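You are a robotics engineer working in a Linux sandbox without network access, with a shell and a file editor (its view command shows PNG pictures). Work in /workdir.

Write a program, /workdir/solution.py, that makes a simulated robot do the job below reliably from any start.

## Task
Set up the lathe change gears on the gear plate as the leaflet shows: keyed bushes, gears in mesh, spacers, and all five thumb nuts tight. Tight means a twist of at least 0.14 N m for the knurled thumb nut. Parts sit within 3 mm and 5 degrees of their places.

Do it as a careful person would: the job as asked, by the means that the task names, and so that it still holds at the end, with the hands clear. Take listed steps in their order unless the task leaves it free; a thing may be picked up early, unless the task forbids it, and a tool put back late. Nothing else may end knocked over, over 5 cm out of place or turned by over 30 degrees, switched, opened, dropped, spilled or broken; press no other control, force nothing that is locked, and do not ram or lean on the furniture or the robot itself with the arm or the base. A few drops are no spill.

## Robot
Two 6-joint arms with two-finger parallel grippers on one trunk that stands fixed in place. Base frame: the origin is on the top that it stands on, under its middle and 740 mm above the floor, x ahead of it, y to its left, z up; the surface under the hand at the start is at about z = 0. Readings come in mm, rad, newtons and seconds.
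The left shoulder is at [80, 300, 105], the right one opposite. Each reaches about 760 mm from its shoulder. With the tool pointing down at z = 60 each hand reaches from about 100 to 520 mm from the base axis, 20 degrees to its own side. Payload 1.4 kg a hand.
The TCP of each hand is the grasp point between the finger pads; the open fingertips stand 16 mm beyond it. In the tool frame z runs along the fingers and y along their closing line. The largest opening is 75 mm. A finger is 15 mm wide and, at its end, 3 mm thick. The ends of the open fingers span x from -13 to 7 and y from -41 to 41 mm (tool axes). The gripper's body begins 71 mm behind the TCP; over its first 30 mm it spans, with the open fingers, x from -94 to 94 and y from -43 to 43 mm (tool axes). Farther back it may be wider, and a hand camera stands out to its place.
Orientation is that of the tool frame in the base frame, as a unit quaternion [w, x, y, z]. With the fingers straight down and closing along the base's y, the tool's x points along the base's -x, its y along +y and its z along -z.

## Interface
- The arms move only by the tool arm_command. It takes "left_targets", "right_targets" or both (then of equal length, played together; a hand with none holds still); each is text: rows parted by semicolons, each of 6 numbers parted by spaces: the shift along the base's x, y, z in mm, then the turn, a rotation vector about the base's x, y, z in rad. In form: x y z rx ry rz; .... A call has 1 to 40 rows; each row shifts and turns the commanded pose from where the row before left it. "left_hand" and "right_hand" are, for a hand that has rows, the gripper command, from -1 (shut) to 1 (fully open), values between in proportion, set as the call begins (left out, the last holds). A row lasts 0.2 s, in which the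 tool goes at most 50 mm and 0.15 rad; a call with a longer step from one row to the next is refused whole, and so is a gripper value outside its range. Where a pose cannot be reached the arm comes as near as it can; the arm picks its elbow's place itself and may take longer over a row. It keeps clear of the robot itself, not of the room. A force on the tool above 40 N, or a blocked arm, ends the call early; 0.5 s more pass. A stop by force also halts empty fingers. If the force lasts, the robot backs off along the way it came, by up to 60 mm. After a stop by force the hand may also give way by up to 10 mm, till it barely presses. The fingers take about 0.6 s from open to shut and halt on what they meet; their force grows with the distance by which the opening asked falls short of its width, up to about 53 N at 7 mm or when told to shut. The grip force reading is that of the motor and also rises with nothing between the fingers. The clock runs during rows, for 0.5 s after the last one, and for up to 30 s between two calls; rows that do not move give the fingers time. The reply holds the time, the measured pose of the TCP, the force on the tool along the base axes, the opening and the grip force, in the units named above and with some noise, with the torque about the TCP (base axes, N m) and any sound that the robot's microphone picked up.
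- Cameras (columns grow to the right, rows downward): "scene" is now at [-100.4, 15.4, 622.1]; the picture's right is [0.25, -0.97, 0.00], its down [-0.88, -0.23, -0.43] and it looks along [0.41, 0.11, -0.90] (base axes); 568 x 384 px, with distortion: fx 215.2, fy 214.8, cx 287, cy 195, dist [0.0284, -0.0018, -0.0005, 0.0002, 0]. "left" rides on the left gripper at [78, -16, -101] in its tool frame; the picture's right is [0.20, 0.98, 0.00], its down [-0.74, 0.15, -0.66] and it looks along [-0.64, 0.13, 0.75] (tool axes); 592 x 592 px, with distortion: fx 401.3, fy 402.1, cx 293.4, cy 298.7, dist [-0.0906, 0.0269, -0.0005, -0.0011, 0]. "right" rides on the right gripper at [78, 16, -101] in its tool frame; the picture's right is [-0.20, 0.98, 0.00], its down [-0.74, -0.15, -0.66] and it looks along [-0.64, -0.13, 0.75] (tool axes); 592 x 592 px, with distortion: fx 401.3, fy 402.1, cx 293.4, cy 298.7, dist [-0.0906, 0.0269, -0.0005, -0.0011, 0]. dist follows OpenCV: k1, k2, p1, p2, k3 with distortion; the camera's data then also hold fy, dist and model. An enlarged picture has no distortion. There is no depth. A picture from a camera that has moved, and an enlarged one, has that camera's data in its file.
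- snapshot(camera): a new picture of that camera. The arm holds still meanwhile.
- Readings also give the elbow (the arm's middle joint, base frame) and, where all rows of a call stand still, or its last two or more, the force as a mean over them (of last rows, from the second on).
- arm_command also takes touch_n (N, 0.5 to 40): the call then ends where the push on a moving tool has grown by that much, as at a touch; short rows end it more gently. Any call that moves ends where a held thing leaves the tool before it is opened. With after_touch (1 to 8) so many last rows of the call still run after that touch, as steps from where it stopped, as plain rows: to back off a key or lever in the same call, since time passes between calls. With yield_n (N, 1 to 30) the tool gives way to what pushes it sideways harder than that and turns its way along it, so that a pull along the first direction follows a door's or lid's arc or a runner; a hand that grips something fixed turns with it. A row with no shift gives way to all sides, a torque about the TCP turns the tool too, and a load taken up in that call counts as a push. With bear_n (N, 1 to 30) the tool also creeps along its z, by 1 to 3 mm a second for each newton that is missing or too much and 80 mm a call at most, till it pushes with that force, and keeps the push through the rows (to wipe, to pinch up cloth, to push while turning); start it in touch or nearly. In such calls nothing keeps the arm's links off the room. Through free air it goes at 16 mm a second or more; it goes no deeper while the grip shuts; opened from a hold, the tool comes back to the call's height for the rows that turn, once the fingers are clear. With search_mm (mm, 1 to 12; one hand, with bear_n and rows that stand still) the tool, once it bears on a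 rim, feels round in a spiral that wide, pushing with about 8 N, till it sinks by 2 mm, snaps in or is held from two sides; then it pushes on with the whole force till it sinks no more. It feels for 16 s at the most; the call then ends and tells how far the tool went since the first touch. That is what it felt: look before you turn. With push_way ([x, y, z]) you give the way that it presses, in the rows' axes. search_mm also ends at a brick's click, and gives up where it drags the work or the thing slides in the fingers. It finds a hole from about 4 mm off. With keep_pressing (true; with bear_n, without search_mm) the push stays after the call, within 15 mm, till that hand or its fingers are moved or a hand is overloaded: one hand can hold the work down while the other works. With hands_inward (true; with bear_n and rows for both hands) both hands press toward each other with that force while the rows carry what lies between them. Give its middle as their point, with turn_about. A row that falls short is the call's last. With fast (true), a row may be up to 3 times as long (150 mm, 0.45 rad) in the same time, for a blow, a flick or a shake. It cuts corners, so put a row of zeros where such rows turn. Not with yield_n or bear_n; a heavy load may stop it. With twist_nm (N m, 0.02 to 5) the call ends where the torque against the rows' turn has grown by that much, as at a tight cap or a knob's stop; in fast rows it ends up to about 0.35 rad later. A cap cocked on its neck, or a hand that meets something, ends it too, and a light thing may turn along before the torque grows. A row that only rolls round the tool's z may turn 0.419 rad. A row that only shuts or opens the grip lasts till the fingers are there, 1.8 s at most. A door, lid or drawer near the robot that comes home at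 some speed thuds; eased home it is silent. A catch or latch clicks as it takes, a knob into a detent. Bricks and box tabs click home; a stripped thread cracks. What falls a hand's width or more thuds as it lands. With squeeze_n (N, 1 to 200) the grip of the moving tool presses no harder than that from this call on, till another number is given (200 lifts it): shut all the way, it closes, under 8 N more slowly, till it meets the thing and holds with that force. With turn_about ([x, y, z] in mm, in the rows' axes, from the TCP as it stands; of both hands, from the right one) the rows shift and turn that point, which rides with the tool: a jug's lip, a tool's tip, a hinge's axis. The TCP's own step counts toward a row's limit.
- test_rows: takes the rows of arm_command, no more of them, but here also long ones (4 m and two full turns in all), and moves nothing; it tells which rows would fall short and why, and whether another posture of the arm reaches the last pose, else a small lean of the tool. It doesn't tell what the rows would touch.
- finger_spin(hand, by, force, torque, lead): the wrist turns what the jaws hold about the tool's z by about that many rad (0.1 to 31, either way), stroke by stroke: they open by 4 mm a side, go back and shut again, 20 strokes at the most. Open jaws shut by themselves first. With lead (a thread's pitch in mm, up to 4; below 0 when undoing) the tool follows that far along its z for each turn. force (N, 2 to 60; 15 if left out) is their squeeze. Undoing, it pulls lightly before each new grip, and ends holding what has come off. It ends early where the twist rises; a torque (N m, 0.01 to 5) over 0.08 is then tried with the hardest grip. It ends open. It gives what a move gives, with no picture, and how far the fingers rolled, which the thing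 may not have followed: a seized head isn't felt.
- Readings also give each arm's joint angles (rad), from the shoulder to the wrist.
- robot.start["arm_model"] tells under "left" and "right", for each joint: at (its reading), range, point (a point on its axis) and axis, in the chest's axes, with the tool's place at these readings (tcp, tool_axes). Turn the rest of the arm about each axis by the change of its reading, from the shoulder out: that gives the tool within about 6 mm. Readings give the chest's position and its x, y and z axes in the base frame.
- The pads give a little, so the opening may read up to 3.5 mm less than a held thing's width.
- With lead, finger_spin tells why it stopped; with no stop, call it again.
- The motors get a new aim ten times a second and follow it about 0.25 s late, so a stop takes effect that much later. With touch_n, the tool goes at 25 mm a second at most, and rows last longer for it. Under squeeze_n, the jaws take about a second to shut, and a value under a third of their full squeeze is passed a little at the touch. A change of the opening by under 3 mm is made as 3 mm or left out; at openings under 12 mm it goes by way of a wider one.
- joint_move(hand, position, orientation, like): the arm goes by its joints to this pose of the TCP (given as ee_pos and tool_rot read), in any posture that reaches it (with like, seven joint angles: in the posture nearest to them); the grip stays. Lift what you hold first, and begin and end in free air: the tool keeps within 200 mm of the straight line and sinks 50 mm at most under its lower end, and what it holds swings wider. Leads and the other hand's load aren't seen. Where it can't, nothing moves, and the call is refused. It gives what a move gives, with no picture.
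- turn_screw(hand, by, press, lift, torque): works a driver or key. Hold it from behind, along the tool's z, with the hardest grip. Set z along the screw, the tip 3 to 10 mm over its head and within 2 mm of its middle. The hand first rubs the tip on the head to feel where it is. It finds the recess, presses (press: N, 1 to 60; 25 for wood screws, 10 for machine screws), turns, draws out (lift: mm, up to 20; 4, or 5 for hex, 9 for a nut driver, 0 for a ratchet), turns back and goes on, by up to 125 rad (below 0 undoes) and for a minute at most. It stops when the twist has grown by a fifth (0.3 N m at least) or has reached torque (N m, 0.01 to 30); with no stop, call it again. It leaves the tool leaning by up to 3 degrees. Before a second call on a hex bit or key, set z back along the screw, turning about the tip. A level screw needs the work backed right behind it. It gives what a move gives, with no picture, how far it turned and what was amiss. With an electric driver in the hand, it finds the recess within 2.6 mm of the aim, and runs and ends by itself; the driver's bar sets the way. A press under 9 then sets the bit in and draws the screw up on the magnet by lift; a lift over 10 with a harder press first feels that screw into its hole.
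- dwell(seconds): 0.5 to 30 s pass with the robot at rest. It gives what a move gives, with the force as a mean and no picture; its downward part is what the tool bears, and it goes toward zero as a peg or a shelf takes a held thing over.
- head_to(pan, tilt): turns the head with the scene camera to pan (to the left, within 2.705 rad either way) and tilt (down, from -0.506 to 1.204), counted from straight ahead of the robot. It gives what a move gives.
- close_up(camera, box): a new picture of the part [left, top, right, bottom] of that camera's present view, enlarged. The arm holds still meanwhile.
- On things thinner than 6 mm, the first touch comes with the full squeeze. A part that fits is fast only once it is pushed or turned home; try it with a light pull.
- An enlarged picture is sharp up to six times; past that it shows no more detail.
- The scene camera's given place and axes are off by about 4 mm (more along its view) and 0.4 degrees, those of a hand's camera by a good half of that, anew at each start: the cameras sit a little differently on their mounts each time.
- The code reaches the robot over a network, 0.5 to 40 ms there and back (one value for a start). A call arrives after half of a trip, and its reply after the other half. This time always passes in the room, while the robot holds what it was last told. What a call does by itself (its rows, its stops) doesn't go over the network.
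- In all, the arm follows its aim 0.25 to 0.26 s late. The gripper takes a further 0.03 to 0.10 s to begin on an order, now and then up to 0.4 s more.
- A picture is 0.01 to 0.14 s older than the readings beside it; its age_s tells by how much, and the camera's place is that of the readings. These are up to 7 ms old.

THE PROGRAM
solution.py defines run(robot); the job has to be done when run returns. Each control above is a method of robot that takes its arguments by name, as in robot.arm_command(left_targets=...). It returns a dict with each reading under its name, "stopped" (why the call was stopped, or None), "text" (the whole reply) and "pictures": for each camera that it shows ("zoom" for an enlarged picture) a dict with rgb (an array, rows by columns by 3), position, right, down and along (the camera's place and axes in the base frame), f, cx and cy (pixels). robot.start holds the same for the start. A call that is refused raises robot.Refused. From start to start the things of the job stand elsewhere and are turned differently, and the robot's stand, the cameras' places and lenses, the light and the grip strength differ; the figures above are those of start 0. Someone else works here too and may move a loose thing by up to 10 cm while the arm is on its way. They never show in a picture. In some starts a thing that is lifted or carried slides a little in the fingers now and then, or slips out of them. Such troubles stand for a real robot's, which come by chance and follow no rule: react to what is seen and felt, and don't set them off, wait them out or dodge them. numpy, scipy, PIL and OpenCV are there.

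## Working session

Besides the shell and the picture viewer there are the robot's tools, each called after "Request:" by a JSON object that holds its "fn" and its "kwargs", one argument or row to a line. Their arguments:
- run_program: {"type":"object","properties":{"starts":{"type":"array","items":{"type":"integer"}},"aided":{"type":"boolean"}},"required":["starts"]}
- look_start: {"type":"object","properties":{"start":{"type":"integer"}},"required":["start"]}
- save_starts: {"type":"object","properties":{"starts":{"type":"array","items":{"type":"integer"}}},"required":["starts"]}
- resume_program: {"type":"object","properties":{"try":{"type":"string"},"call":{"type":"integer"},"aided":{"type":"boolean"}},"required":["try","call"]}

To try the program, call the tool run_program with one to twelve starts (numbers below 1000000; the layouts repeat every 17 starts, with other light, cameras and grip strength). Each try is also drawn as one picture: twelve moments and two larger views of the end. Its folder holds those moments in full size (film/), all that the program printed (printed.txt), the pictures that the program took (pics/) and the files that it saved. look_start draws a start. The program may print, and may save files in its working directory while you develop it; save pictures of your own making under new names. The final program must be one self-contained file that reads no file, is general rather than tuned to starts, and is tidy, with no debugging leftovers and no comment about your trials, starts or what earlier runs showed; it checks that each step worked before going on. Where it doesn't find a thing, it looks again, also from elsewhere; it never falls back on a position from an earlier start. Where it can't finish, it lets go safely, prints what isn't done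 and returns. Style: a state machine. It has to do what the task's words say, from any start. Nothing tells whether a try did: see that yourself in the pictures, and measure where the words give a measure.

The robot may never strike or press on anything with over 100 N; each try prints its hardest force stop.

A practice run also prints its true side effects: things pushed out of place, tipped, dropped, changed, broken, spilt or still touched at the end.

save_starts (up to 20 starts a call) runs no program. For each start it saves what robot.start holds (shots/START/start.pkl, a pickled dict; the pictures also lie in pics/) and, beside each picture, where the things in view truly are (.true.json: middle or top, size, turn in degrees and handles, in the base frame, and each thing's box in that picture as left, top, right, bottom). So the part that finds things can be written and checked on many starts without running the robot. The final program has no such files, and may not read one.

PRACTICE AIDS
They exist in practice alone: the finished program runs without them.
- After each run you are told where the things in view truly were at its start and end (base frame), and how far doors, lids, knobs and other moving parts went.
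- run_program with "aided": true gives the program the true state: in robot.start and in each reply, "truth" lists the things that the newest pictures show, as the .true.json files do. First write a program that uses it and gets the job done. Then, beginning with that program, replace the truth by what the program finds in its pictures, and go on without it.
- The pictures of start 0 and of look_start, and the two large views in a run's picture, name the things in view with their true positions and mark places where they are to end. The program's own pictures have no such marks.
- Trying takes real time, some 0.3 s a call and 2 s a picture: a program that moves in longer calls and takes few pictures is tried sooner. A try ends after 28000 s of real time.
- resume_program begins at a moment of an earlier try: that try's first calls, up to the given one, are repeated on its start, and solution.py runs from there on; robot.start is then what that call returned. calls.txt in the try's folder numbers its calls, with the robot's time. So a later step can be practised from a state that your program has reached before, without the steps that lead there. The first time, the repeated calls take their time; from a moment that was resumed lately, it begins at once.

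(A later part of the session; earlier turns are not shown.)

```bash
cd /workdir; ls; wc -l src/*.py; ls runs | tail -8; cat solution.py; cat dev/stub.py; cat dev/runner.py; cat dev/drop.py; cat lg; cat dev/build.py
```

```text
dev
lg
mont.py
pics
runs
shots
solution.py
src
start0
tmp
   151 src/a_geom.py
   102 src/b_shape.py
   232 src/c_vision.py
   171 src/d_parts.py
   175 src/e_find.py
   121 src/f_bench.py
   350 src/g_arm.py
    97 src/h_head.py
   302 src/i_hand.py
   243 src/j_stud.py
   376 src/k_job.py
  2320 total
026_start17
026_start19
026_start24
026_start26
027_start17
027_start19
027_start24
027_start26
import sys; sys.path[:0]=['/workdir/dev']
import runner, drop
from k_job import *
def run(robot):
    rng=np.random.default_rng(int(abs(robot.start['left_ee_pos'][0])*10+abs(robot.start['left_ee_pos'][2])*1000))
    first=[STEPS[i] for i in (0,1,15,6,13,16,2,17)]
    steps=first+[s for s in STEPS if not any(s is f for f in first)]
    first[3].mate=None
    runner.go(robot,stop=lambda j:j.setbacks>=5 or len(j.steps)<=12,prep=lambda j:drop.install(j,rng,steps,.85))
import sys; sys.path[:0]=['/workdir/dev']
import runner
def run(robot):
    runner.go(robot,stop=lambda j:j.setbacks>=4)
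import os
os.environ['OMP_NUM_THREADS']=os.environ['OPENBLAS_NUM_THREADS']='1'
import sys,pickle,time,traceback,shutil,glob,resource
if not os.path.exists('src'): shutil.copytree('/workdir/src','src',ignore=shutil.ignore_patterns('__pycache__'))
sys.path[:0]=[os.path.abspath('src')]
sys.dont_write_bytecode=True
import a_geom
from rec import Spy
spy=None
def note(*a): spy.P(*a)
def checkpoint(job):
    spy.P('==',job.state.__name__,job.steps[0] if job.steps else '','t%d c%d m%d'%(time.time()-t0,time.process_time(),resource.getrusage(0).ru_maxrss/1000))
    os.makedirs('st',exist_ok=True)
    with open('st/%d_%s.pkl'%(spy.n,job.state.__name__),'wb') as f: Pk(f).dump(job)
    if os.path.exists('/workdir/tmp/stop') or hook(job): raise Halt()
class Halt(Exception): pass
hook=lambda job:False
a_geom.note=note;a_geom.checkpoint=checkpoint
from k_job import *
cv2.setNumThreads(1)
View.__getstate__=lambda s:{k:v for k,v in s.__dict__.items() if k not in('rgb','tone','maps','clear')}
def _set(s,d): s.__dict__.update(d);s.clear=np.ones(s.size[::-1],np.uint8)
View.__setstate__=_set
import i_hand,zlib
_loc=i_hand.locate
def _locate(view,kind,guess,*a,**k):
    fit=_loc(view,kind,guess,*a,**k)
    if isinstance(spy,Spy):
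        with open('locates.pkl','ab') as f: Pk(f).dump((spy.n,spy.pics,zlib.compress(view.clear.tobytes()),kind,guess,a,k,fit))
    return fit
i_hand.locate=_locate
SHAPES=[PLATE]+[k.shape for k in KINDS]
class Pk(pickle.Pickler):
    def persistent_id(s,o):
        if isinstance(o,Spy): return 'robot'
        if isinstance(o,Kind): return o.name
        if isinstance(o,Shape): return SHAPES.index(o)
def load(path,robot):
    class Un(pickle.Unpickler):
        def persistent_load(s,i): return robot if i=='robot' else SHAPES[i] if isinstance(i,int) else next(k for k in KINDS if k.name==i)
    return Un(open(path,'rb') if isinstance(path,str) else path).load()
def go(robot,resume=None,stop=None,prep=None):
    global spy,t0,hook
    spy=Spy(robot);t0=time.time()
    if stop: hook=stop
    if resume:
        job=load(resume,spy);spy.n=int(os.path.basename(resume).split('_')[0])
    else: job=Job(spy)
    if prep: prep(job)
    try: job.run()
    except Halt: print('halted at',job.state.__name__,job.steps[:1] and job.steps[0])
    except Exception: spy.P(traceback.format_exc());print('CRASH')
"""injects drops by opening the fingers"""
import runner
from k_job import *
def truth(job,p,kind):
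    if runner.spy.start.get('truth') is None: return
    job.head.turn(job.head.bearing(p),1.2)
    r=job.robot.close_up(camera='scene',box=job.head.wide.box_round(apply(inverse(job.head.camera),p*(1,1,0)),130))
    T=r.get('truth') or [];T=T['things'] if isinstance(T,dict) else T
    nm={NUT:'knurled thumb nut',BUSH:'keyed bush',SPACER:'gear spacer'}.get(kind,'change gear')
    note('TRUTH',[(x['centre'],x['tilt']) for x in T if x['name']==nm and norm((x['centre']-p)[:2])<220])
def install(job,rng,steps=None,harsh=.6,prob=1):
    if steps: job.steps=steps
    done=set();_put=Job.put_on
    def put_on(self):
        key=str(self.step)
        if key in done or rng.random()>prob: done.add(key);return _put(self)
        done.add(key);h=self.hand;f=self.fittings[h];h.plate=self.bench.plate
        f.yaw=f.entry_yaws(inverse(h.hold)[None])[0]
        route=h.route(f.tool_at(STUD_TOP+24))
        t=route[min(int(rng.uniform(0,1.15)*len(route)),len(route)-1)]
        if norm(offset(t,h.tool)[:3])>8: h.travel(t)
        if rng.random()<harsh:
            for _ in range(60):
                w=shifted(t,np.r_[0,0,8,t[:3,1]*rng.choice([-1,1])*rng.uniform(.8,1.5)])
                if h.leeway(w)>.08 and h.room(w,loaded=True)>10: h.travel(w);break
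        p=(h.tool@h.hold)[:3,3];kind=h.held.kind
        h.grip(75);self.robot.dwell(seconds=1.5);note('DROPPED',p,round(lean_of(h.tool@h.hold)/DEG));truth(self,p,kind)
        if tilt_of(h.tool)>.7: h.travel(raised(t,10))
        raise Setback('injected drop')
    Job.put_on=put_on
#!/bin/bash
# lg run [from] [count]
grep -v "found\|  picture\|  settle" /workdir/runs/$1/log.txt | sed 's/  */ /g; s/\[ /[/g; s/keyed //; s/thumb //' | awk -v a=${2:-0} '{n=substr($1,2)+0; if(n>=a||substr($1,1,1)!="[")print}' | cut -c1-160 | head -${3:-60}
import glob,re,sys
out=[]
for f in sorted(glob.glob('/workdir/src/?_*.py')):
    lines=[l for l in open(f).read().rstrip('\n').split('\n') if not re.match(r'from [a-z]_\w+ import \*',l) and not re.search(r'#[DX]$',l)]
    out.append('\n'.join(lines).strip('\n'))
text='\n\n\n'.join(out)+'\n'
dst=sys.argv[1] if len(sys.argv)>1 else '/workdir/solution.py'
open(dst,'w').write(text)
compile(text,dst,'exec')
print(dst,len(text.split('\n')),'lines; longest',max(map(len,text.split('\n'))))
for w in('note(','checkpoint','deg('):
    assert w not in text,w
```

```bash
cd /workdir; cat src/k_job.py
```

```text
from j_stud import *
# ---------------------------------------------------------------- the job

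DETOUR = 2.5              # the effort of setting a part down and taking it again
TIGHT_PLAY = 6.0          # by how much the fingers open wider than a part where there is little room
PATIENCE = 8              # setbacks that one step may have


@dataclass
class Plan:
    """A way to get hold of a loose part."""
    effort: float
    hand: Hand
    part: Part
    grasp: np.ndarray         # the tool's pose in the part's frame
    span: float               # its width between the fingers
    opening: float
    stages: int = 1           # how often it has to be set down before it can go on its stud
    way: np.ndarray = None    # how far the part is slid over the table, instead of being lifted

    @property
    def tool(self):
        return self.part.pose @ self.grasp


def best_of(plans):
    return min((plan for plan in plans if np.isfinite(plan.effort)), key=lambda plan: plan.effort, default=None)


class Job:
    """A state machine: each state is a method that gives the next state, or None at the end."""

    def __init__(self, robot):
        self.robot, self.bench = robot, Bench()
        self.head = Head(robot, self.bench)
        self.hands = self.bench.arms = [Hand(robot, side, self.bench) for side in ("left", "right")]
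        self.steps = list(STEPS)
        self.hand = self.plan = self.lost_at = None
        self.fittings = {}
        self.setbacks = self.looks = self.takes = 0
        self.state = self.find_fixtures

    def run(self):
        while self.state:
            checkpoint(self)  #D
            try:
                self.state = self.state()
            except Exception as setback:
                if not isinstance(setback, Setback): import traceback; note(traceback.format_exc())  #D
                print(f"Setback: {setback}")
                note('SETBACK', setback)  #D
                self.setbacks += 1
                self.state = self.recover if self.setbacks < PATIENCE else self.give_up
        print("Not done: " + ", ".join(map(str, self.steps)) if self.steps else "The gear train is set up.")

    # ---- helpers

    @property
    def step(self):
        return self.steps[0]

    @property
    def wanted(self):
        return Counter(step.kind for step in self.steps)

    @property
    def missing(self):
        return self.wanted - Counter(part.kind for part in self.bench.loose)

    def use(self, hand):
        """Makes this the working hand; the other one gets out of its way."""
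        for other in self.hands:
            if other is not hand:
                other.park()
        self.hand = hand
        if not hand.calibrated:
            hand.calibrate()

    def views_of_stud(self):
        """Brings the hand that is nearest to the plate to one view of the step's stud after the other."""
        stack = self.bench.stacks[self.step.stud]
        place = self.bench.plate @ (stack[0].pose if stack else self.step.place(0))
        self.use(min(self.hands, key=lambda hand: norm(hand.linkage.base - self.bench.plate[:2, 3])))
        tools = self.hand.viewpoints(raised(place, 20)[:3, 3], 52, 10)
        drawbacks = np.cos(hand_heading(tools) - yaw_of(place)) + 0.2 / self.hand.leeway(tools)
        drawbacks += 4 * abs(tools[:, 2, 2] + np.cos(0.25))
        for tool in tools[np.argsort(drawbacks)][::12]:
            self.hand.travel(raised(tool, 15 * bool(self.takes)))
            self.hand.grip(FULL_OPENING)
            self.hand.see_plate()
            yield

    def look_behind(self):
        """Looks with the hands where the arms and the mast hide the table from the head."""
        for hand in sorted(self.hands, key=lambda hand: norm(hand.linkage.base - self.bench.plate[:2, 3])):
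            base = np.r_[hand.linkage.base, 0]
            away = unit(base - MAST[-1, :3] * (0.7, 1, 0))
            for spot in (base + 150 * away, base + 330 * away, base * (0, 0.2, 0) - (100, 0, 0)):
                if self.missing:
                    self.use(hand)
                    if hand.hover_over(spot):
                        gather_parts(self.bench, hand.look(spot, 160), hand.camera, spot, self.wanted)

    def comb(self, near):
        """Looks closely with the hands, from a point outward, for the step's part that has fallen."""
        kind, heights = self.step.kind, np.arange(10, 75, 5)
        spots = grid(*[np.arange(-400, 401, 40)] * 2) @ turn_z(self.setbacks)[:2, :2]
        spots = spots[np.argsort(norm(spots, axis=1))[:100 + 50 * min(self.setbacks, 4)]] + near[:2]
        free = np.array([self.bench.room(at_height(at_height(spots, z), 6)[:, None]) > 0 for z in heights])
        spots = np.c_[spots, heights[free.argmax(0)]][free.any(0)]
        while len(spots):
            hands = sorted(self.hands, key=lambda hand: norm(hand.linkage.base - spots[0, :2]) - 150 * (hand is self.hand))
            hand = next((hand for hand in hands if len(hand.viewpoints(spots[0], 170, 25))), None)
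            if hand:
                self.use(hand)
                hand.hover_over(spots[0])
            spots = hand.comb(kind, spots) if hand else spots[1:]

    def takings(self, part, skip=None, play=FINGER_PLAY):
        """Each hand's best plan to grip a part."""
        if not part.stands:
            yield from self.liftings(part, play)
            return
        grasps, span = grasps_of(part.kind), part.kind.width
        if self.bench.over_stud(part):
            grasps = grasps[tilt_of(grasps) < 0.1]
        onward = {hand: self.fittings[hand].effort(grasps) for hand in self.hands}
        detour = min(efforts.min() for efforts in onward.values()) + DETOUR
        for hand in self.hands:
            efforts = hand.effort(part.pose @ grasps, span + play, skip or part) + part.misgivings(grasps)
            efforts += np.minimum(onward[hand], detour) + 0.2 * (hand is not self.hand)
            if part.kind is BUSH:
                efforts += 0.4 * np.cos(hand_heading(grasps)) + 3 * (abs(np.sin(hand_heading(grasps))) > 0.55)
            best = efforts.argmin()
            yield Plan(efforts[best], hand, part, grasps[best], span, span + play, int(onward[hand][best] >= detour))

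    def liftings(self, part, play):
        """Plans to grip a fallen part so that it can be set down as nearly upright as may be."""
        for (grasps, span), hand in itertools.product(fallen_grasps(part), self.hands):
            tools, marks = part.pose @ grasps, landings(grasps)[1]
            efforts = hand.effort(tools, span + play, part) + part.misgivings(grasps) + 6 * marks
            efforts += 5 * abs(tools[:, 2, 1]) + 30 * tilt_of(tools) * self.bench.over_stud(part)
            best = efforts.argmin()
            yield Plan(efforts[best], hand, part, grasps[best], span, span + play, 1 + int(min(marks[best], 5) / 2))

    def drags(self, part):
        """Plans to slide a part to where it can be gripped. The steeper the finger, the better it hooks."""
        kind, presses = part.kind, presses_of(part.kind)
        rim = at_height(at_height(ring(kind.radius - 2, 12), 3), 2)
        for way in at_height(np.vstack([ring(length, 12) for length in (40, 100)]), 0):
            places = np.array([shifted(part.pose, share * way) for share in np.linspace(0, 1, 7)])
            rooms = self.bench.room(carried(places, rim), part)
            clear = rooms.min() >= min(rooms[0] - 1, 4) and self.bench.on_table(places[-1:, :3, 3], 0)[0]
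            if clear and (taking := best_of(self.takings(Part(kind, places[-1]), part))):
                for hand in self.hands:
                    efforts = np.max([hand.effort(place @ presses, PRESS_OPENING, part) for place in places[::2]], 0)
                    efforts += taking.effort + part.misgivings(presses) + 25 * (1 + presses[:, 2, 2])
                    yield Plan(efforts.min(), hand, part, presses[efforts.argmin()], 0, PRESS_OPENING, way=way)

    def free_place(self):
        """A pose on the table for the held part, from which it can be taken in a better way."""
        hand, kind, grasp = self.hand, self.hand.held.kind, inverse(self.hand.hold)
        (tilt,), (mark,) = landings(grasp[None])
        attitude = pose(hand_poses(0 * UP, 0, tilt) @ hand.hold)
        lowest = np.vstack([kind.outline(attitude), apply(attitude @ grasp, FINGER_BACK[:3])])[:, 2].min()
        spots = at_height(grid(np.arange(0, 520, 20), np.arange(-520, 520, 20)), 0)
        room = self.bench.room(at_height(spots + 5 * UP, kind.radius)[:, None])
        reaches = {other: abs(norm(spots[:, :2] - other.linkage.base, axis=1) - 300) / 100 for other in self.hands}
        builder = min(self.hands, key=lambda other: self.fittings[other].effort(grasps_of(kind)).min())
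        drawbacks = reaches[hand] ** 2 + reaches[builder] ** 2 + 60 / np.clip(room, 1, 60)
        drawbacks[(room < 14) | ~self.bench.on_table(spots, kind.radius)] = np.inf
        for spot in spots[np.argsort(drawbacks)][:min(np.isfinite(drawbacks).sum(), 120):3]:
            places = np.array([upright(*spot[:2], -lowest, yaw) @ attitude for yaw in ALL_ROUND[::2]])
            efforts = hand.effort(places @ grasp, hand.span + FINGER_PLAY)
            for place in places[np.argsort(efforts)][:np.isfinite(efforts).sum()]:
                plan = best_of(self.takings(Part(kind, upright(*spot, yaw_of(place)) if mark < 1 else place)))
                if plan and plan.stages <= mark / 2:
                    return place
        raise Setback(f"there is no free place for the {kind.name}")

    # ---- states

    def find_fixtures(self):
        for pan in (0.0, 0.6, -0.6, 1.2, -1.2):
            if self.head.find_fixtures():
                return self.clear_view
            self.head.turn(pan, 1.0)
        print("The gear plate or the leaflet is not to be seen.")
        return None

    def clear_view(self):
        for hand in self.hands:
            hand.park()
        self.head.calibrate()
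        return self.survey

    def survey(self):
        """Seeks the parts that are still needed and whose places aren't known."""
        near, known = self.bench.plate[:3, 3] if self.lost_at is None else self.lost_at, list(self.bench.loose)
        for aside in (None, 1.7, -1.7):
            if self.missing:
                for hand in self.hands:
                    hand.park(2.2 if aside is None else 1.5)
                self.head.search(self.wanted, near, aside)
            if aside is None:
                if self.missing[self.step.kind] and self.lost_at is not None:
                    self.comb(near)
                self.look_behind()
        for part in self.bench.loose:
            part.upset |= self.lost_at is not None and part not in known
        if self.missing[self.step.kind] == self.wanted[self.step.kind]:
            raise Setback(f"no {self.step.kind.name} is to be seen")
        return self.begin_step

    def begin_step(self):
        self.fittings = {hand: Fitting(hand, self.step) for hand in self.hands}
        self.looks = 0
        return self.choose if self.step.kind in (BUSH, NUT) else self.read_key

    def read_key(self):
        """Looks which way the key of the step's bush points."""
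        bush = self.bench.stacks[self.step.stud][0]
        for _ in self.views_of_stud():
            seen = self.hand.see_placed(bush, with_key=True)
            if seen is not None:
                note(' key', wrap(yaw_of(seen) - yaw_of(bush.pose)) / DEG, wrap(yaw_of(seen) - yaw_of(self.bench.stacks[self.step.stud][-1].pose)) / DEG)  #D
                bush.pose = upright(*bush.pose[:3, 3], yaw_of(seen))
                return self.choose
        raise Setback(f"the key on stud {self.step.stud + 1} doesn't show")

    def choose(self):
        """Picks the part, the hand and the grasp."""
        parts = [part for part in self.bench.loose if part.kind is self.step.kind]
        if not parts:
            return self.survey
        astray = [part for part in parts if not part.stands or part.pose[2, 3] > 4]
        options = [self.takings(part, play=play) for part in astray for play in (FINGER_PLAY, TIGHT_PLAY)]
        options += [itertools.chain(*(self.takings(part, play=play) for part in parts)) for play in (FINGER_PLAY, TIGHT_PLAY)]
        options += [itertools.chain(*(self.drags(part) for part in parts if part not in astray))]
        self.plan = next(filter(None, map(best_of, options)), None)
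        if not self.plan:
            raise Setback(f"no {self.step.kind.name} is within reach")
        p = self.plan; note(' choice', p.hand.side, '%.1f' % p.effort, p.stages, p.way, p.part.middle, p.hand.linkage.angles(p.tool), 'tilt %.2f lean %d' % (tilt_of(p.tool), lean_of(p.part.pose) / DEG), p.span, p.opening)  #D
        self.use(self.plan.hand)
        return self.approach

    def approach(self):
        """Goes above the part and looks how it really lies."""
        hand, plan, part = self.hand, self.plan, self.plan.part
        part.tried.append(plan.tool)
        hand.travel(drawn_back(plan.tool, HOVER))
        hand.grip(plan.opening)
        place = hand.see_loose(part)
        if place is None:
            return self.forget
        before = part.pose
        self.bench.lay(part, place)
        change = offset(part.pose, before)
        self.looks += 1
        if self.looks > 12:
            raise Setback(f"there is no good way to take the {part.kind.name}")
        if (norm(change[:2]) > 6 or norm(change[3:]) > 6 * DEG
                or np.isinf(hand.effort(plan.tool[None], plan.opening, part)[0])):
            part.tried.pop()
            return self.choose
        if not hand.can_reach(plan.tool):
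            return self.choose
        return self.take if plan.way is None else self.drag

    def drag(self):
        self.hand.drag(self.plan.part, self.plan.grasp, self.plan.way)
        return self.choose

    def forget(self):
        self.bench.loose.remove(self.plan.part)
        self.lost_at = self.plan.part.middle
        raise Setback(f"the {self.step.kind.name} is not where it was")

    def take(self):
        self.takes += 1
        if self.takes > 2 * PATIENCE:
            return self.give_up
        if not self.hand.take(self.plan.part, self.plan.grasp, self.plan.span):
            return self.forget
        if self.plan.stages:
            return self.set_aside
        self.hand.see_held()
        fits = np.isfinite(self.fittings[self.hand].effort(inverse(self.hand.hold)[None])[0])
        return self.put_on if fits else self.set_aside

    def set_aside(self):
        place = self.free_place()
        note(' aside', place[:3, 3], round(lean_of(place) / DEG), tilt_of(place @ inverse(self.hand.hold)))  #D
        self.hand.put_down(place)
        return self.choose

    def put_on(self):
        fitting = self.fittings[self.hand]
        fitting.put_on()
        if self.step.kind is NUT:
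            return self.screw_down
        if self.step.seat == UPPER and self.steps[1].mate == self.step.stud:
            fitting.turn_for(self.steps[1])
        return self.release

    def screw_down(self):
        self.fittings[self.hand].screw_down()
        return self.release

    def release(self):
        self.hand.let_go()
        self.hand.grip(FULL_OPENING)
        self.hand.see_plate()
        return self.check

    def check(self):
        """Looks whether the step's part is on its stud, and whether it is home."""
        hand, step, fitting = self.hand, self.step, self.fittings[self.hand]
        sights = (hand.see_placed(Part(step.kind, step.place(fitting.yaw, height)), 6, lean)
                  for lean in (0.01, 0.15) for height in np.arange(step.seat, STUD_TOP, 8))
        seen = next((sight for sight in sights if sight is not None), None)
        if seen is None:
            return self.survey
        note('PLACED', step, deg(offset(seen, step.place(fitting.yaw))))  #D
        miss = offset(seen, step.place(0))
        if step.kind is NUT and norm(miss[:2]) < 2.5 and lean_of(seen) < 5 * DEG and (miss[2] > 2 or not fitting.tight):
            fitting.take_up_again(seen[2, 3])
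            return self.screw_down
        if norm(miss[:2]) > 2.5 or abs(miss[2]) > 2:
            self.bench.loose.append(Part(step.kind, hand.plate @ seen))
            raise Setback(f"the {step} is not home")
        stack = self.bench.stacks[step.stud]
        stack.append(Part(step.kind, step.place(yaw_of(seen))))
        if step.kind.keyed:
            stack[0].pose = step.place(yaw_of(seen), PLATE_TOP)
        self.steps.pop(0)
        self.setbacks = self.takes = 0
        return self.begin_step if self.steps else self.retire

    def recover(self):
        """Frees the working hand, and finds out what has become of the step's part."""
        if self.hand is None:
            return self.clear_view
        if self.hand.held:
            self.lost_at = self.hand.tool[:3, 3]
        self.hand.back_off()
        if self.hand.held:
            self.hand.put_down(self.free_place())
        if self.missing[self.step.kind] and self.takes:
            next(self.views_of_stud())
            return self.check
        return self.survey

    def give_up(self):
        """Lets go of what is held as gently as can still be done."""
        hand = self.hand or self.hands[0]
        with suppress(Exception):
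            hand.back_off()
        with suppress(Exception):
            if hand.held:
                hand.put_down(self.free_place())
        with suppress(Exception):
            if hand.held:
                hand.play(hand.line(raised(hand.tool, -hand.tool[2, 3]), 4), touch_n=10)
                hand.let_go()
        return self.retire

    def retire(self):
        for hand in self.hands:
            with suppress(Exception):
                hand.park()
        return None


def run(robot):
    Job(robot).run()
```

```bash
cd /workdir; cat src/i_hand.py src/j_stud.py
```

```text
from h_head import *
# ---------------------------------------------------------------- what a hand can do

NEAR_MERIT = 1.0
CLEAR_KEY = 0.7
HOVER = 45.0
FINGER_PLAY = 14.0
PRESS_OPENING = 56.0
TILTS = np.array([0, 0.15, -0.15, 0.3, -0.3, 0.45, -0.45, 0.6, -0.6, 0.72, -0.75, 0.82])
PAD = np.array([-1.0, 0.0, FINGERTIP - 5.5])
ALL_ROUND = np.arange(0, 360, 7.5) * DEG


def drawn_back(tools, height):
    """The poses from which a hand comes down to these."""
    return poses(tools[..., :3, :3], tools[..., :3, 3] + height * (UP - tools[..., :3, 2] * (0.7, 0.7, 0)))


def grasps_of(kind):
    """The tool's poses, in a part's own frame, in which the fingers hold it well."""
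    headings = ALL_ROUND
    if kind in GEARS.values():
        gaps = (np.arange(kind.teeth) + 0.5) * 2 * np.pi / kind.teeth
        headings = np.r_[gaps + np.pi / 2, gaps - np.pi / 2][:kind.teeth * (1 + kind.teeth % 2)]
    headings, tilts = grid(headings, TILTS).T
    lowest = (FINGER_BACK[:3, 0] * np.sin(tilts[:, None]) + FINGER_BACK[:3, 2] * np.cos(tilts[:, None])).max(1)
    heights = kind.tips + lowest - PAD[0] * np.sin(tilts) - PAD[2] * np.cos(tilts)
    return hand_poses(heights[:, None] * UP, headings, tilts, PAD)


def fallen_grasps(part):
    """The ways to grip a part that doesn't stand, by its rim or its faces: (tool's poses in its frame, width)."""
    kind, tilts = part.kind, np.arange(-np.pi, np.pi, 0.07)
    height, width = kind.tips + 6, kind.width
    if kind is BUSH:
        height, width = (18, kind.width) if lean_of(part.pose) < 2.4 else (2, 2 * kind.radius)
    by_rim = hand_poses(height * UP, *grid(ALL_ROUND[::2] + heading_of(part.pose[2]), tilts).T, PAD)
    by_faces = pose(turn((np.pi / 2, 0, 0)), kind.middle) @ hand_poses(0 * UP, *grid([0, np.pi], tilts).T, PAD)
    floor = kind.outline(part.pose)[:, 2].min()
    for grasps, span in ((by_rim, width), (by_faces, kind.height)):
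        tools = part.pose @ grasps
        fingers = np.vstack([finger_points(FINGER_BALLS[:12], side, span + 2) for side in (-1, 1)])
        good = (tilt_of(tools) < 0.83) & (abs(tools[:, 2, 1]) < 0.4)
        good &= (carried(tools, fingers) @ (0, 0, 1, -1)).min(1) > floor + 1
        if kind is BUSH:
            x, y, z, radii = np.moveaxis(carried(grasps, fingers), -1, 0)
            good &= (outside(np.hypot(x, y) - kind.radius, z - FLANGE, -z) > radii - 0.5).all(1)
        if good.any():
            yield grasps[good], span


def landings(grasps):
    """For each way of holding a part: the tool's best tilt to set it down, and a mark for the outcome.

    With a mark under 1 the part comes to stand, about 2 it lies on its side, about 4 on its head.
    """
    tilts = np.arange(-0.65, 0.76, 0.05)
    leans = np.arccos(np.clip(grasps[:, 2, :3] @ hand_poses(0 * UP, 0, tilts)[:, 2, :3].T, -1, 1))
    marks = np.min([np.where(abs(leans - rest) < slack, mark + abs(leans - rest), np.inf)
                    for mark, rest, slack in ((0, 0, 0.55), (2, 1.6, 0.25), (4, np.pi, 0.3))], 0)
    return tilts[marks.argmin(1)], marks.min(1)


def presses_of(kind):
    """The tool's poses, in a part's own frame, in which one fingertip of the open hand lies on its bore."""
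    headings, sides, leans = grid(ALL_ROUND, [-1, 1], np.r_[0.3, 0.5, np.arange(0.7, 1.26, 0.05)]).T
    rotations = Rotation.from_euler("ZYX", np.c_[headings, np.pi + 0 * leans, sides * leans]).as_matrix()
    tips = np.c_[-1.5 + 0 * sides, sides * (PRESS_OPENING / 2 + 1.5), FINGERTIP - 2 + 0 * sides]
    return poses(rotations, kind.height * UP - np.einsum("nij,nj->ni", rotations, tips))


class Hand(Arm):
    """An arm that sees and handles the parts."""

    def __init__(self, robot, side, bench):
        super().__init__(robot, side, bench)
        self.plate = None         # where this hand last saw the plate
        self.span = 0.0           # the width of what it last closed on
        self.calibrated = False

    # ---- choosing poses

    def effort(self, tools, opening, skip=None):
        """How awkward it is to work at each pose; infinite where it can't be done."""
        above = drawn_back(tools, HOVER)
        leeway = np.minimum(self.leeway(tools), self.leeway(above))
        efforts, able = np.full(len(tools), np.inf), leeway > 0.05
        if able.any():
            room = np.minimum(self.room(tools[able], opening, skip), self.room(above[able], opening, skip))
            tilts = tilt_of(tools[able])
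            far = norm(tools[able, :2, 3] - self.linkage.base, axis=1) / 450
            efforts[able] = np.where(room > 1, 0.3 / (leeway[able] + 0.1) + 6 / (abs(room) + 2) + 2 * tilts + far ** 2,
                                     np.inf)
        return efforts

    def viewpoints(self, point, distance, room):
        """Poses with this much room from which a point shows, `distance` beyond the TCP."""
        headings, tilts = grid(ALL_ROUND, [0, 0.25, 0.5]).T
        tools = hand_poses(point, headings, tilts, np.array([15 - 0.5 * distance, 0, distance]))
        tools = tools[self.leeway(tools) > 0.15]
        return tools[self.room(tools, FULL_OPENING) > room] if len(tools) else tools

    def park(self, swivel=2.2):
        goal = self.postures([np.sign(self.linkage.base[1]) * swivel], [280], [130], [0], [0])[0]
        if norm(offset(goal, self.tool)[:3]) > 40:
            self.travel(goal)

    # ---- seeing

    def in_hand(self):
        return [(self.held.kind.shape, self.tool @ self.hold)] if self.held else []

    def see_plate(self, reach=9, close=()):
        plate = self.bench.plate
        blockers = [(shape, inverse(plate) @ place) for shape, place in self.bench.blockers(plate) + self.in_hand()]
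        views = [self.look(), *close]
        fit = refit_plate(views, inverse(self.camera) @ plate, reach, blockers)
        note('  plate %.2f' % fit.share, fit.count, deg(step_of(inverse(plate) @ self.camera @ fit.pose)))  #D
        if fit.share < 0.5 or fit.count < 80:
            raise Setback(f"the {self.side} hand doesn't see the plate")
        self.learn(fit, plate)
        self.plate = self.camera @ fit.pose

    def look_at(self, kind, place, reach):
        return self.look(apply(place, kind.middle), max(kind.radius, 0.8 * kind.height) + reach + 4)

    def see_part(self, kind, guess, reach, lean=0.02, blockers=(), trust=0.0, view=None, with_key=False):
        """The pose of a part that is thought to be at `guess`, or None if it doesn't show there."""
        view = view or self.look_at(kind, guess, reach)
        blockers = [(shape, inverse(guess) @ place) for shape, place in blockers]
        fit = locate(view, kind, inverse(self.camera) @ guess, reach, lean, blockers, trust)
        note('  see', kind.name, 'sh %.2f lk %.2f key %.2f' % (fit.share, fit.likeness, fit.key), fit.count, deg(offset(self.camera @ fit.pose, guess)))  #D
        return self.camera @ fit.pose if fit.merit > NEAR_MERIT and (fit.key > CLEAR_KEY or not with_key) else None

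    def see_fallen(self, kind, point):
        """The pose of a part that lies in any way near a point, or None if there is none."""
        best = None
        for reach in (24, 6, 3):
            fit = locate_fallen(self.look(point, kind.radius + reach + 12), self.camera, kind, point, reach)
            note('  fallen?', kind.name, point, '%.2f+%.2f' % (fit.share, fit.likeness), fit.count, apply(self.camera @ fit.pose, kind.middle), round(lean_of(self.camera @ fit.pose) / DEG))  #D
            if fit.merit < kind.sure_merit - 0.45 or fit.count < 2.5 * kind.width:
                break
            best = fit if best is None or fit.merit > best.merit else best
            point = apply(self.camera @ best.pose, kind.middle)
            if reach < 24 and abs(best.merit - kind.sure_merit) > 0.15:
                break
        return self.camera @ best.pose if best and best.merit > kind.sure_merit and point[2] > -6 else None

    def see_loose(self, part):
        """The pose of a loose part, or None if it isn't there. The first look at it adds to the calibration."""
        place = self.see_fallen(part.kind, part.middle) if part.upset else None
        if place is None:
            place = self.see_part(part.kind, part.pose, 20, trust=0.3)
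        if place is None:
            return None if part.upset else self.see_fallen(part.kind, part.middle)
        seen = Fit(inverse(self.camera) @ place, 1e6 * np.eye(6), 1, 0)
        if np.isfinite(part.merit) and not part.upset:
            self.learn(seen, upright(*part.pose[:3, 3], yaw_of(place)), (3, 3, 1, DEG, DEG, 1))
        part.merit, part.upset = np.inf, False
        return self.camera @ seen.pose

    def see_held(self):
        """Measures anew how the held part lies in the fingers. Gives the picture."""
        kind, guess = self.held.kind, self.tool @ self.hold
        view = self.look_at(kind, guess, 5)
        for reach, lean in ((3, 0.05), (9, 0.2)):
            place = self.see_part(kind, guess, reach, lean, [(PLATE, self.bench.plate)], 1.5, view)
            if place is not None:
                self.hold = inverse(self.tool) @ place
                return view
        raise Setback(f"the {kind.name} doesn't show in the fingers")

    def see_placed(self, part, reach=3, lean=0.01, with_key=False):
        """The pose, in the plate's frame, of a part that was put on a stud, or None if it isn't there."""
        blockers = self.bench.blockers(self.plate, part) + self.in_hand() + [(PLATE, self.plate)]
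        place = self.see_part(part.kind, self.plate @ part.pose, reach, lean, blockers, 0.6, with_key=with_key)
        return None if place is None else inverse(self.plate) @ place

    def hover_over(self, spot):
        """Goes to where the camera has a spot of the table in view. Tells whether there is such a place."""
        tools = self.viewpoints(spot, 170, 25)
        if len(tools):
            self.travel(tools[np.argmax(self.leeway(tools) - 3 * tools[:, 2, 2])])
            self.grip(FULL_OPENING)
        return len(tools) > 0

    def comb(self, kind, spots):
        """Looks closely for a fallen part at those spots that are in view. Gives the others, or none if it is found."""
        wide, back = self.look(), inverse(self.camera)
        patches = wide.project(apply(back, spots)[:, None] + at_height(grid(*[np.arange(-24, 25)] * 2), 0))
        in_view = wide.shows(patches).all(1) & (norm(spots - spots[0], axis=1) < 130)
        in_view[0] = True
        for part in self.bench.loose + self.bench.placed():
            if part.kind is kind:
                wide.cover(kind.outline(back @ part.pose), 12)
        edges = wide.sample(patches[in_view], np.max(wide.edge_maps(1), 0)) > 0.6
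        note(' comb', spots[0], edges.sum((1, 2)))  #D
        for spot in spots[in_view][edges.sum((1, 2)) > 25]:
            place = self.see_fallen(kind, spot)
            if place is not None and not self.bench.knows(kind, apply(place, kind.middle)):
                self.bench.lay(Part(kind, place, upset=True), place)
                return spots[:0]
        return spots[~in_view]

    def calibrate(self):
        """Learns how the camera sits and how the readings are off, by looking at the plate from three sides."""
        for roll in (0, 1.5, -1.5):
            tools = self.viewpoints(raised(self.bench.plate, PLATE_TOP)[:3, 3], 125, 40)
            if not len(tools):
                raise Setback(f"the {self.side} hand can't get a look at the plate")
            self.travel(tools[np.argmin(abs(self.linkage.angles(tools)[:, 5] - roll) + 3 * tools[:, 2, 2])])
            self.settle(self.tool, within=10)
            if not self.calibrated:
                self.calibrated = self.find_mount()
            self.see_plate(50 if roll == 0 else 30)
        self.calibrated = True
        note('errors', self.errors[:9] / DEG, self.errors[9:])  #D

    # ---- handling

    @property
    def holding(self):
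        return -5 < self.opening - self.span < 3

    def close_on(self, kind, span):
        self.span = span
        self.grip(0)
        note('gripped', self.opening, self.read('grasp_force'))  #D
        if not self.holding:
            raise Setback(f"the fingers missed the {kind.name}")

    def take(self, part, grasp, span):
        """Grips a part from right above it and lifts it. `grasp` is the tool's pose in the part's frame."""
        kind = part.kind
        depth = part.post[3] - apply(part.pose @ grasp, FINGER_BACK[:3])[:, 2].min()
        self.settle(drawn_back(part.pose @ grasp, depth + 7), within=1.5)
        place = self.see_part(kind, part.pose, 5, trust=1.5)
        if place is None:
            return False
        self.bench.lay(part, place)
        self.glide(drawn_back(part.pose @ grasp, depth + 3), 3)
        self.glide(part.pose @ grasp, 3)
        if norm(offset(self.tool, part.pose @ grasp)[:3]) > 1.3:
            self.settle(part.pose @ grasp, within=0.8)
        if norm(offset(self.tool, part.pose @ grasp)[:3]) > 4:
            raise Setback(f"the fingers don't get down round the {kind.name}")
        note('at grasp', deg(offset(self.tool, part.pose @ grasp)))  #D
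        self.close_on(kind, span)
        self.bench.loose.remove(part)
        self.held, self.hold = part, inverse(grasp)
        self.move(drawn_back(part.pose @ grasp, HOVER), 8)
        if not self.holding:
            raise Setback(f"the {kind.name} slipped out")
        return True

    def drag(self, part, press, way):
        """Slides a part over the table under one fingertip. `press` is the tool's pose in the part's frame."""
        start = part.pose @ press
        end = shifted(start, way)
        self.settle(raised(start, 12), within=1.5)
        self.glide(raised(start, -7), 2)
        note('pressed', deg(offset(self.tool, start)), self.read('wrist_force')); self.look()  #D
        self.move(raised(start, -12), 3)
        self.move(raised(end, -12), 3)
        note('dragged', deg(offset(self.tool, end)), self.read('wrist_force')); self.look()  #D
        self.glide(raised(end, HOVER), 4)
        part.pose, part.tried = shifted(part.pose, way), []

    def let_go(self):
        """Opens the fingers round the part, which rests on something, and draws them back."""
        self.glide(self.tool)
        self.grip(self.span + 9)
        self.held = None
        self.glide(drawn_back(self.tool, 24), 4)
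        self.move(drawn_back(self.tool, HOVER - 20))

    def back_off(self):
        """Lifts the hand clear of the work, with its part only if that comes along freely."""
        start = self.tool
        if self.held and self.holding:
            stop = self.play(self.line(raised(start, 14), 2))
            if stop or self.tool[2, 3] < start[2, 3] + 6 or not self.holding:
                self.let_go()
        else:
            self.held = None
            self.grip(self.opening + 10 * (self.read("grasp_force") > 10))
        self.glide(drawn_back(self.tool, np.clip(STUD_TOP + 45 - self.tool[2, 3], 0, 60)), 3)

    def put_down(self, place):
        """Sets the held part on the table. If it leans but little, it tips upright as the fingers open."""
        part = self.held
        self.travel(drawn_back(place @ inverse(self.hold), HOVER))
        self.settle(raised(place, 10) @ inverse(self.hold), within=2)
        for depth in (6, 10, 14):
            self.glide(raised(place, -depth) @ inverse(self.hold), 2)
            note('down', depth, (self.tool @ self.hold)[2, 3] - place[2, 3])  #D
            if (self.tool @ self.hold)[2, 3] > place[2, 3] + 2.5 - depth:
                break
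        part.pose = upright(*place[:2, 3], 0, yaw_of(place)) if lean_of(place) < 1 else place
        part.tried, part.upset = [], lean_of(place) > 0.15
        self.bench.loose.append(part)
        self.let_go()
from i_hand import *
# ---------------------------------------------------------------- work on a stud

LOWER = PLATE_TOP + FLANGE
UPPER = LOWER + GEAR_HEIGHT
BUSH_TOP = PLATE_TOP + BUSH_HEIGHT
THREAD_START = 57.0
THREAD_PITCH = 1.25
TIGHTENING = 0.26         # N m beyond the friction of the wrist


@dataclass
class Step:
    kind: Kind
    stud: int
    seat: float               # the height of the part's underside when it is home
    mate: int = None          # the stud with the gear that this one has to mesh with

    def __str__(self):
        return f"{self.kind.name} on stud {self.stud + 1}"

    def place(self, yaw, height=None):
        return upright(*STUDS[self.stud], self.seat if height is None else height, yaw)

    def meshed(self, yaw, stud, teeth, other_yaw):
        """The yaw nearest to this one in which the gear meshes with one on another stud."""
        line = heading_of(STUDS[stud] - STUDS[self.stud])
        phase = (line - yaw) * self.kind.teeth + (line + np.pi - other_yaw) * teeth
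        return yaw + wrap(phase - np.pi) / self.kind.teeth


STEPS = [*(Step(BUSH, stud, PLATE_TOP) for stud in range(5)),
         Step(GEARS[24], 2, LOWER), Step(GEARS[25], 1, LOWER, mate=2), Step(GEARS[22], 0, LOWER, mate=1),
         Step(GEARS[27], 4, LOWER), Step(GEARS[20], 3, LOWER, mate=4),
         Step(GEARS[28], 3, UPPER), Step(GEARS[26], 2, UPPER, mate=3),
         *(Step(SPACER, stud, UPPER) for stud in (0, 1, 4)),
         *(Step(NUT, stud, SHOULDER) for stud in range(5))]


class Fitting:
    """One hand putting one step's part on its stud. Heights and yaws are the part's, in the plate's frame."""

    def __init__(self, hand, step):
        self.hand, self.step, self.bench = hand, step, hand.bench
        self.yaw, self.tight = 0.0, False
        self.headings = self.free_headings()

    # ---- planning

    def upright_tools(self, plate, headings, height):
        grasp = grasps_of(self.step.kind)[0]
        return hand_poses(apply(plate, (*STUDS[self.step.stud], height)), headings, 0, inverse(grasp)[:3, 3])

    def free_headings(self):
        """For a nut the widest sweep of the hand over the stud, clockwise; else all headings, best first."""
        swivel = heading_of(apply(self.bench.plate, (*STUDS[self.step.stud], 0))[:2] - self.hand.linkage.base)
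        headings = swivel + np.linspace(1.8, -1.8, 37)
        efforts = self.hand.effort(self.upright_tools(self.bench.plate, headings, self.step.seat),
                                   self.step.kind.width + FINGER_PLAY)
        if self.step.kind is not NUT:
            return headings[np.argsort(efforts)]
        runs, count = ndimage.label(np.isfinite(efforts))
        return max((headings[runs == run + 1] for run in range(count)), key=len, default=headings[:1])

    def entry_yaws(self, grasps):
        """The yaw in which the part goes on, for each way of holding it."""
        if self.step.kind in (BUSH, NUT):
            return self.headings[0] - hand_heading(grasps) - yaw_of(self.bench.plate)
        return np.full(len(grasps), yaw_of(self.bench.stacks[self.step.stud][0].pose))

    def effort(self, grasps):
        """How awkward the step is for each way of holding the part."""
        places = np.array([self.step.place(yaw) for yaw in self.entry_yaws(grasps)])
        fit = tilt_of(grasps) < (0.12 if self.step.kind is NUT else 0.42)
        efforts = np.full(len(grasps), np.inf)
        if len(self.headings) > 10 and fit.any():
            efforts[fit] = self.hand.effort((self.bench.plate @ places @ grasps)[fit], self.step.kind.width + 9)
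        return efforts

    # ---- lowering

    def tool_at(self, height, extra_yaw=0.0):
        return self.hand.plate @ self.step.place(self.yaw + extra_yaw, height) @ inverse(self.hand.hold)

    @property
    def part_pose(self):
        return inverse(self.hand.plate) @ self.hand.tool @ self.hand.hold

    @property
    def height(self):
        return self.part_pose[2, 3]

    def measure(self):
        self.hand.see_plate(close=[self.hand.see_held()])

    def align(self, height, within):
        for _ in range(3):
            self.hand.settle(self.tool_at(height), within)
            self.measure()
            miss = offset(self.part_pose, self.step.place(self.yaw, height))
            note(' align', height, deg(miss))  #D
            if norm(miss[:2]) < within and abs(miss[2]) < 2 * within and norm(miss[3:]) < 1.2 * within * DEG:
                return
        self.hand.settle(self.tool_at(height), within)

    def lower(self, bottom):
        """Lowers the part stage by stage, till it is at the bottom or is held up."""
        for height in np.r_[np.arange(self.height - 6, bottom + 2, -6), bottom]:
            self.hand.glide(self.tool_at(height))
            note(' lower %.1f' % height, deg(offset(self.part_pose, self.step.place(self.yaw, 0))), self.hand.read('wrist_force'))  #D
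            if self.height > height + 4:
                return

    def wiggle(self):
        """Rocks the part to and fro under a light push."""
        height, phases = self.height - 5, np.linspace(0, 2 * np.pi, 40)
        tools = [shifted(self.tool_at(height, 6 * DEG * np.sin(phase)),
                         2 * np.sin(phase / 2) * np.array([np.cos(5 * phase), np.sin(5 * phase), 0]))
                 for phase in phases]
        self.hand.follow(self.hand.shaken(self.hand.reading_for(np.array(tools)), 1.5 * (phases < 6.2)))
        note(' wiggled', deg(offset(self.part_pose, self.step.place(self.yaw, 0))))  #D

    def pass_down(self, top, bottom, find_yaw, within=0.8, push=0.0):
        """Brings the part from `top` down to `bottom`, anew and a little turned where it is held up."""
        for extra in np.array([0, 0, 2, -2]) * DEG:
            self.yaw = find_yaw() + extra
            self.align(top, within)
            self.lower(bottom - push)
            if self.height > bottom + 2:
                self.wiggle()
                self.lower(bottom - push)
            if self.height < bottom + 2:
                return
            self.hand.glide(self.tool_at(top), 2)
        raise Setback(f"the {self.step} doesn't go down")

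    def mesh_yaw(self):
        mate = self.bench.stacks[self.step.mate][-1]
        seen = self.hand.see_placed(mate)
        if seen is not None:
            mate.pose = upright(*mate.pose[:3, 3], yaw_of(seen))
        return self.step.meshed(self.yaw, self.step.mate, mate.kind.teeth, yaw_of(mate.pose))

    def put_on(self):
        """Carries the held part to the stud and lowers it as far as it goes."""
        hand, step = self.hand, self.step
        hand.plate = self.bench.plate
        entry = self.yaw = self.entry_yaws(inverse(hand.hold)[None])[0]
        hand.travel(self.tool_at(STUD_TOP + 24))
        if step.kind in (BUSH, NUT):
            self.pass_down(STUD_TOP + 4, THREAD_START if step.kind is NUT else step.seat, lambda: entry, 1.1, 4)
            return
        self.pass_down(STUD_TOP + 5, BUSH_TOP + 3, lambda: entry, within=2)
        if step.mate is None:
            self.pass_down(BUSH_TOP + 3, step.seat, lambda: entry, push=4)
        elif step.seat == UPPER:
            self.pass_down(BUSH_TOP + 3, step.seat, self.mesh_yaw, push=4)
        else:
            self.pass_down(BUSH_TOP + 3, UPPER + 3, lambda: entry)
            self.pass_down(UPPER + 3, step.seat, self.mesh_yaw, push=4)

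    def turn_for(self, later):
        """Turns the seated gear so that a later one finds both its teeth and its key."""
        key = yaw_of(self.bench.stacks[later.stud][-1].pose)
        self.yaw = self.step.meshed(self.yaw, later.stud, later.kind.teeth, key)
        self.align(self.step.seat + 1, 0.6)
        self.lower(self.step.seat - 2)

    # ---- screwing

    def twist(self, headings, height, **options):
        """Turns the hand over the stud through these headings."""
        return self.hand.play(list(self.hand.reading_for(self.upright_tools(self.hand.plate, headings, height))),
                              **options)

    @property
    def torque(self):
        return self.hand.read("moment")[2]

    def screw_down(self):
        """Turns the held nut down its thread, stroke by stroke, till it is tight."""
        hand = self.hand
        first, last = self.headings[[0, -1]]
        sweep = np.linspace(first, last, int((first - last) / 0.14) + 2)
        height = due = min(self.height, THREAD_START)
        free_torques = []
        while True:
            start = hand_heading(hand.tool)
            hand.glide(self.upright_tools(hand.plate, first, height - 2))
            stop = self.twist(sweep[1:], height - 2, twist_nm=0.15)
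            turned = (start - hand_heading(hand.tool) + 0.5) % (2 * np.pi) - 0.5
            height = max(height - THREAD_PITCH * turned / (2 * np.pi), SHOULDER)
            note(' stroke', stop, '%.2f h %.1f tq %.3f' % (turned, height, self.torque), hand.opening, deg(offset(hand.tool, self.upright_tools(hand.plate, hand_heading(hand.tool), height))))  #D
            if not stop:
                free_torques.append(self.torque)
            elif "torque" not in stop:
                raise Setback(f"the {self.step} can't be turned: {stop}")
            elif height < SHOULDER + 2:
                self.tight = self.tighten(first - turned, last, height, np.median([0.1, *free_torques]))
                if self.tight:
                    return
            due -= THREAD_PITCH * (first - last) / (2 * np.pi)
            if height > due + 4:
                self.twist(sweep[sweep > first - turned][::-1], height)
                raise Setback(f"the {self.step} doesn't run down its thread")
            hand.glide(hand.tool)
            height = self.grip_anew(height)

    def tighten(self, heading, last, height, friction):
        """Turns on in small steps till the nut bears the tightening torque, or the sweep is used up."""
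        for angle in np.arange(heading, last, -0.1):
            self.twist(np.array([angle - 0.05, angle - 0.1]), height - 1)
            note('  tighten %.2f tq %.3f' % (wrap(hand_heading(self.hand.tool) - heading), self.torque), friction, self.hand.opening)  #D
            if self.torque - friction > TIGHTENING:
                return True
        return False

    def take_up_again(self, height):
        """Grips a nut that is on its thread but not yet tight."""
        self.hand.travel(self.upright_tools(self.hand.plate, self.headings[0], height + 30))
        self.hand.grip(NUT.width + FINGER_PLAY)
        self.hand.see_plate()
        self.hand.settle(self.upright_tools(self.hand.plate, self.headings[0], height + 20), 1.5)
        self.hand.glide(self.upright_tools(self.hand.plate, self.headings[0], height + 2), 3)
        self.grip_anew(height)

    def grip_anew(self, height):
        """Opens, turns back, looks how high the nut is and grips it again. Gives that height."""
        hand = self.hand
        hand.grip(NUT.width + FINGER_PLAY)
        hand.held = None
        first = self.headings[0]
        now = first - (first - hand_heading(hand.tool) + 0.5) % (2 * np.pi) + 0.5
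        if stop := self.twist(np.linspace(now, first, int(abs(first - now) / 0.4) + 2)[1:], height + 2, fast=True):
            raise Setback(f"the hand didn't turn back: {stop}")
        hand.settle(self.upright_tools(hand.plate, first, height), 0.8)
        seen = hand.see_placed(Part(NUT, self.step.place(0, height)))
        if seen is None:
            raise Setback(f"the {self.step} is gone")
        note(' nut at', seen[:3, 3] - (*STUDS[self.step.stud], 0))  #D
        hand.close_on(NUT, NUT.width)
        hand.held, hand.hold = Part(NUT, hand.plate @ seen), inverse(hand.tool) @ hand.plate @ seen
        return seen[2, 3]
```

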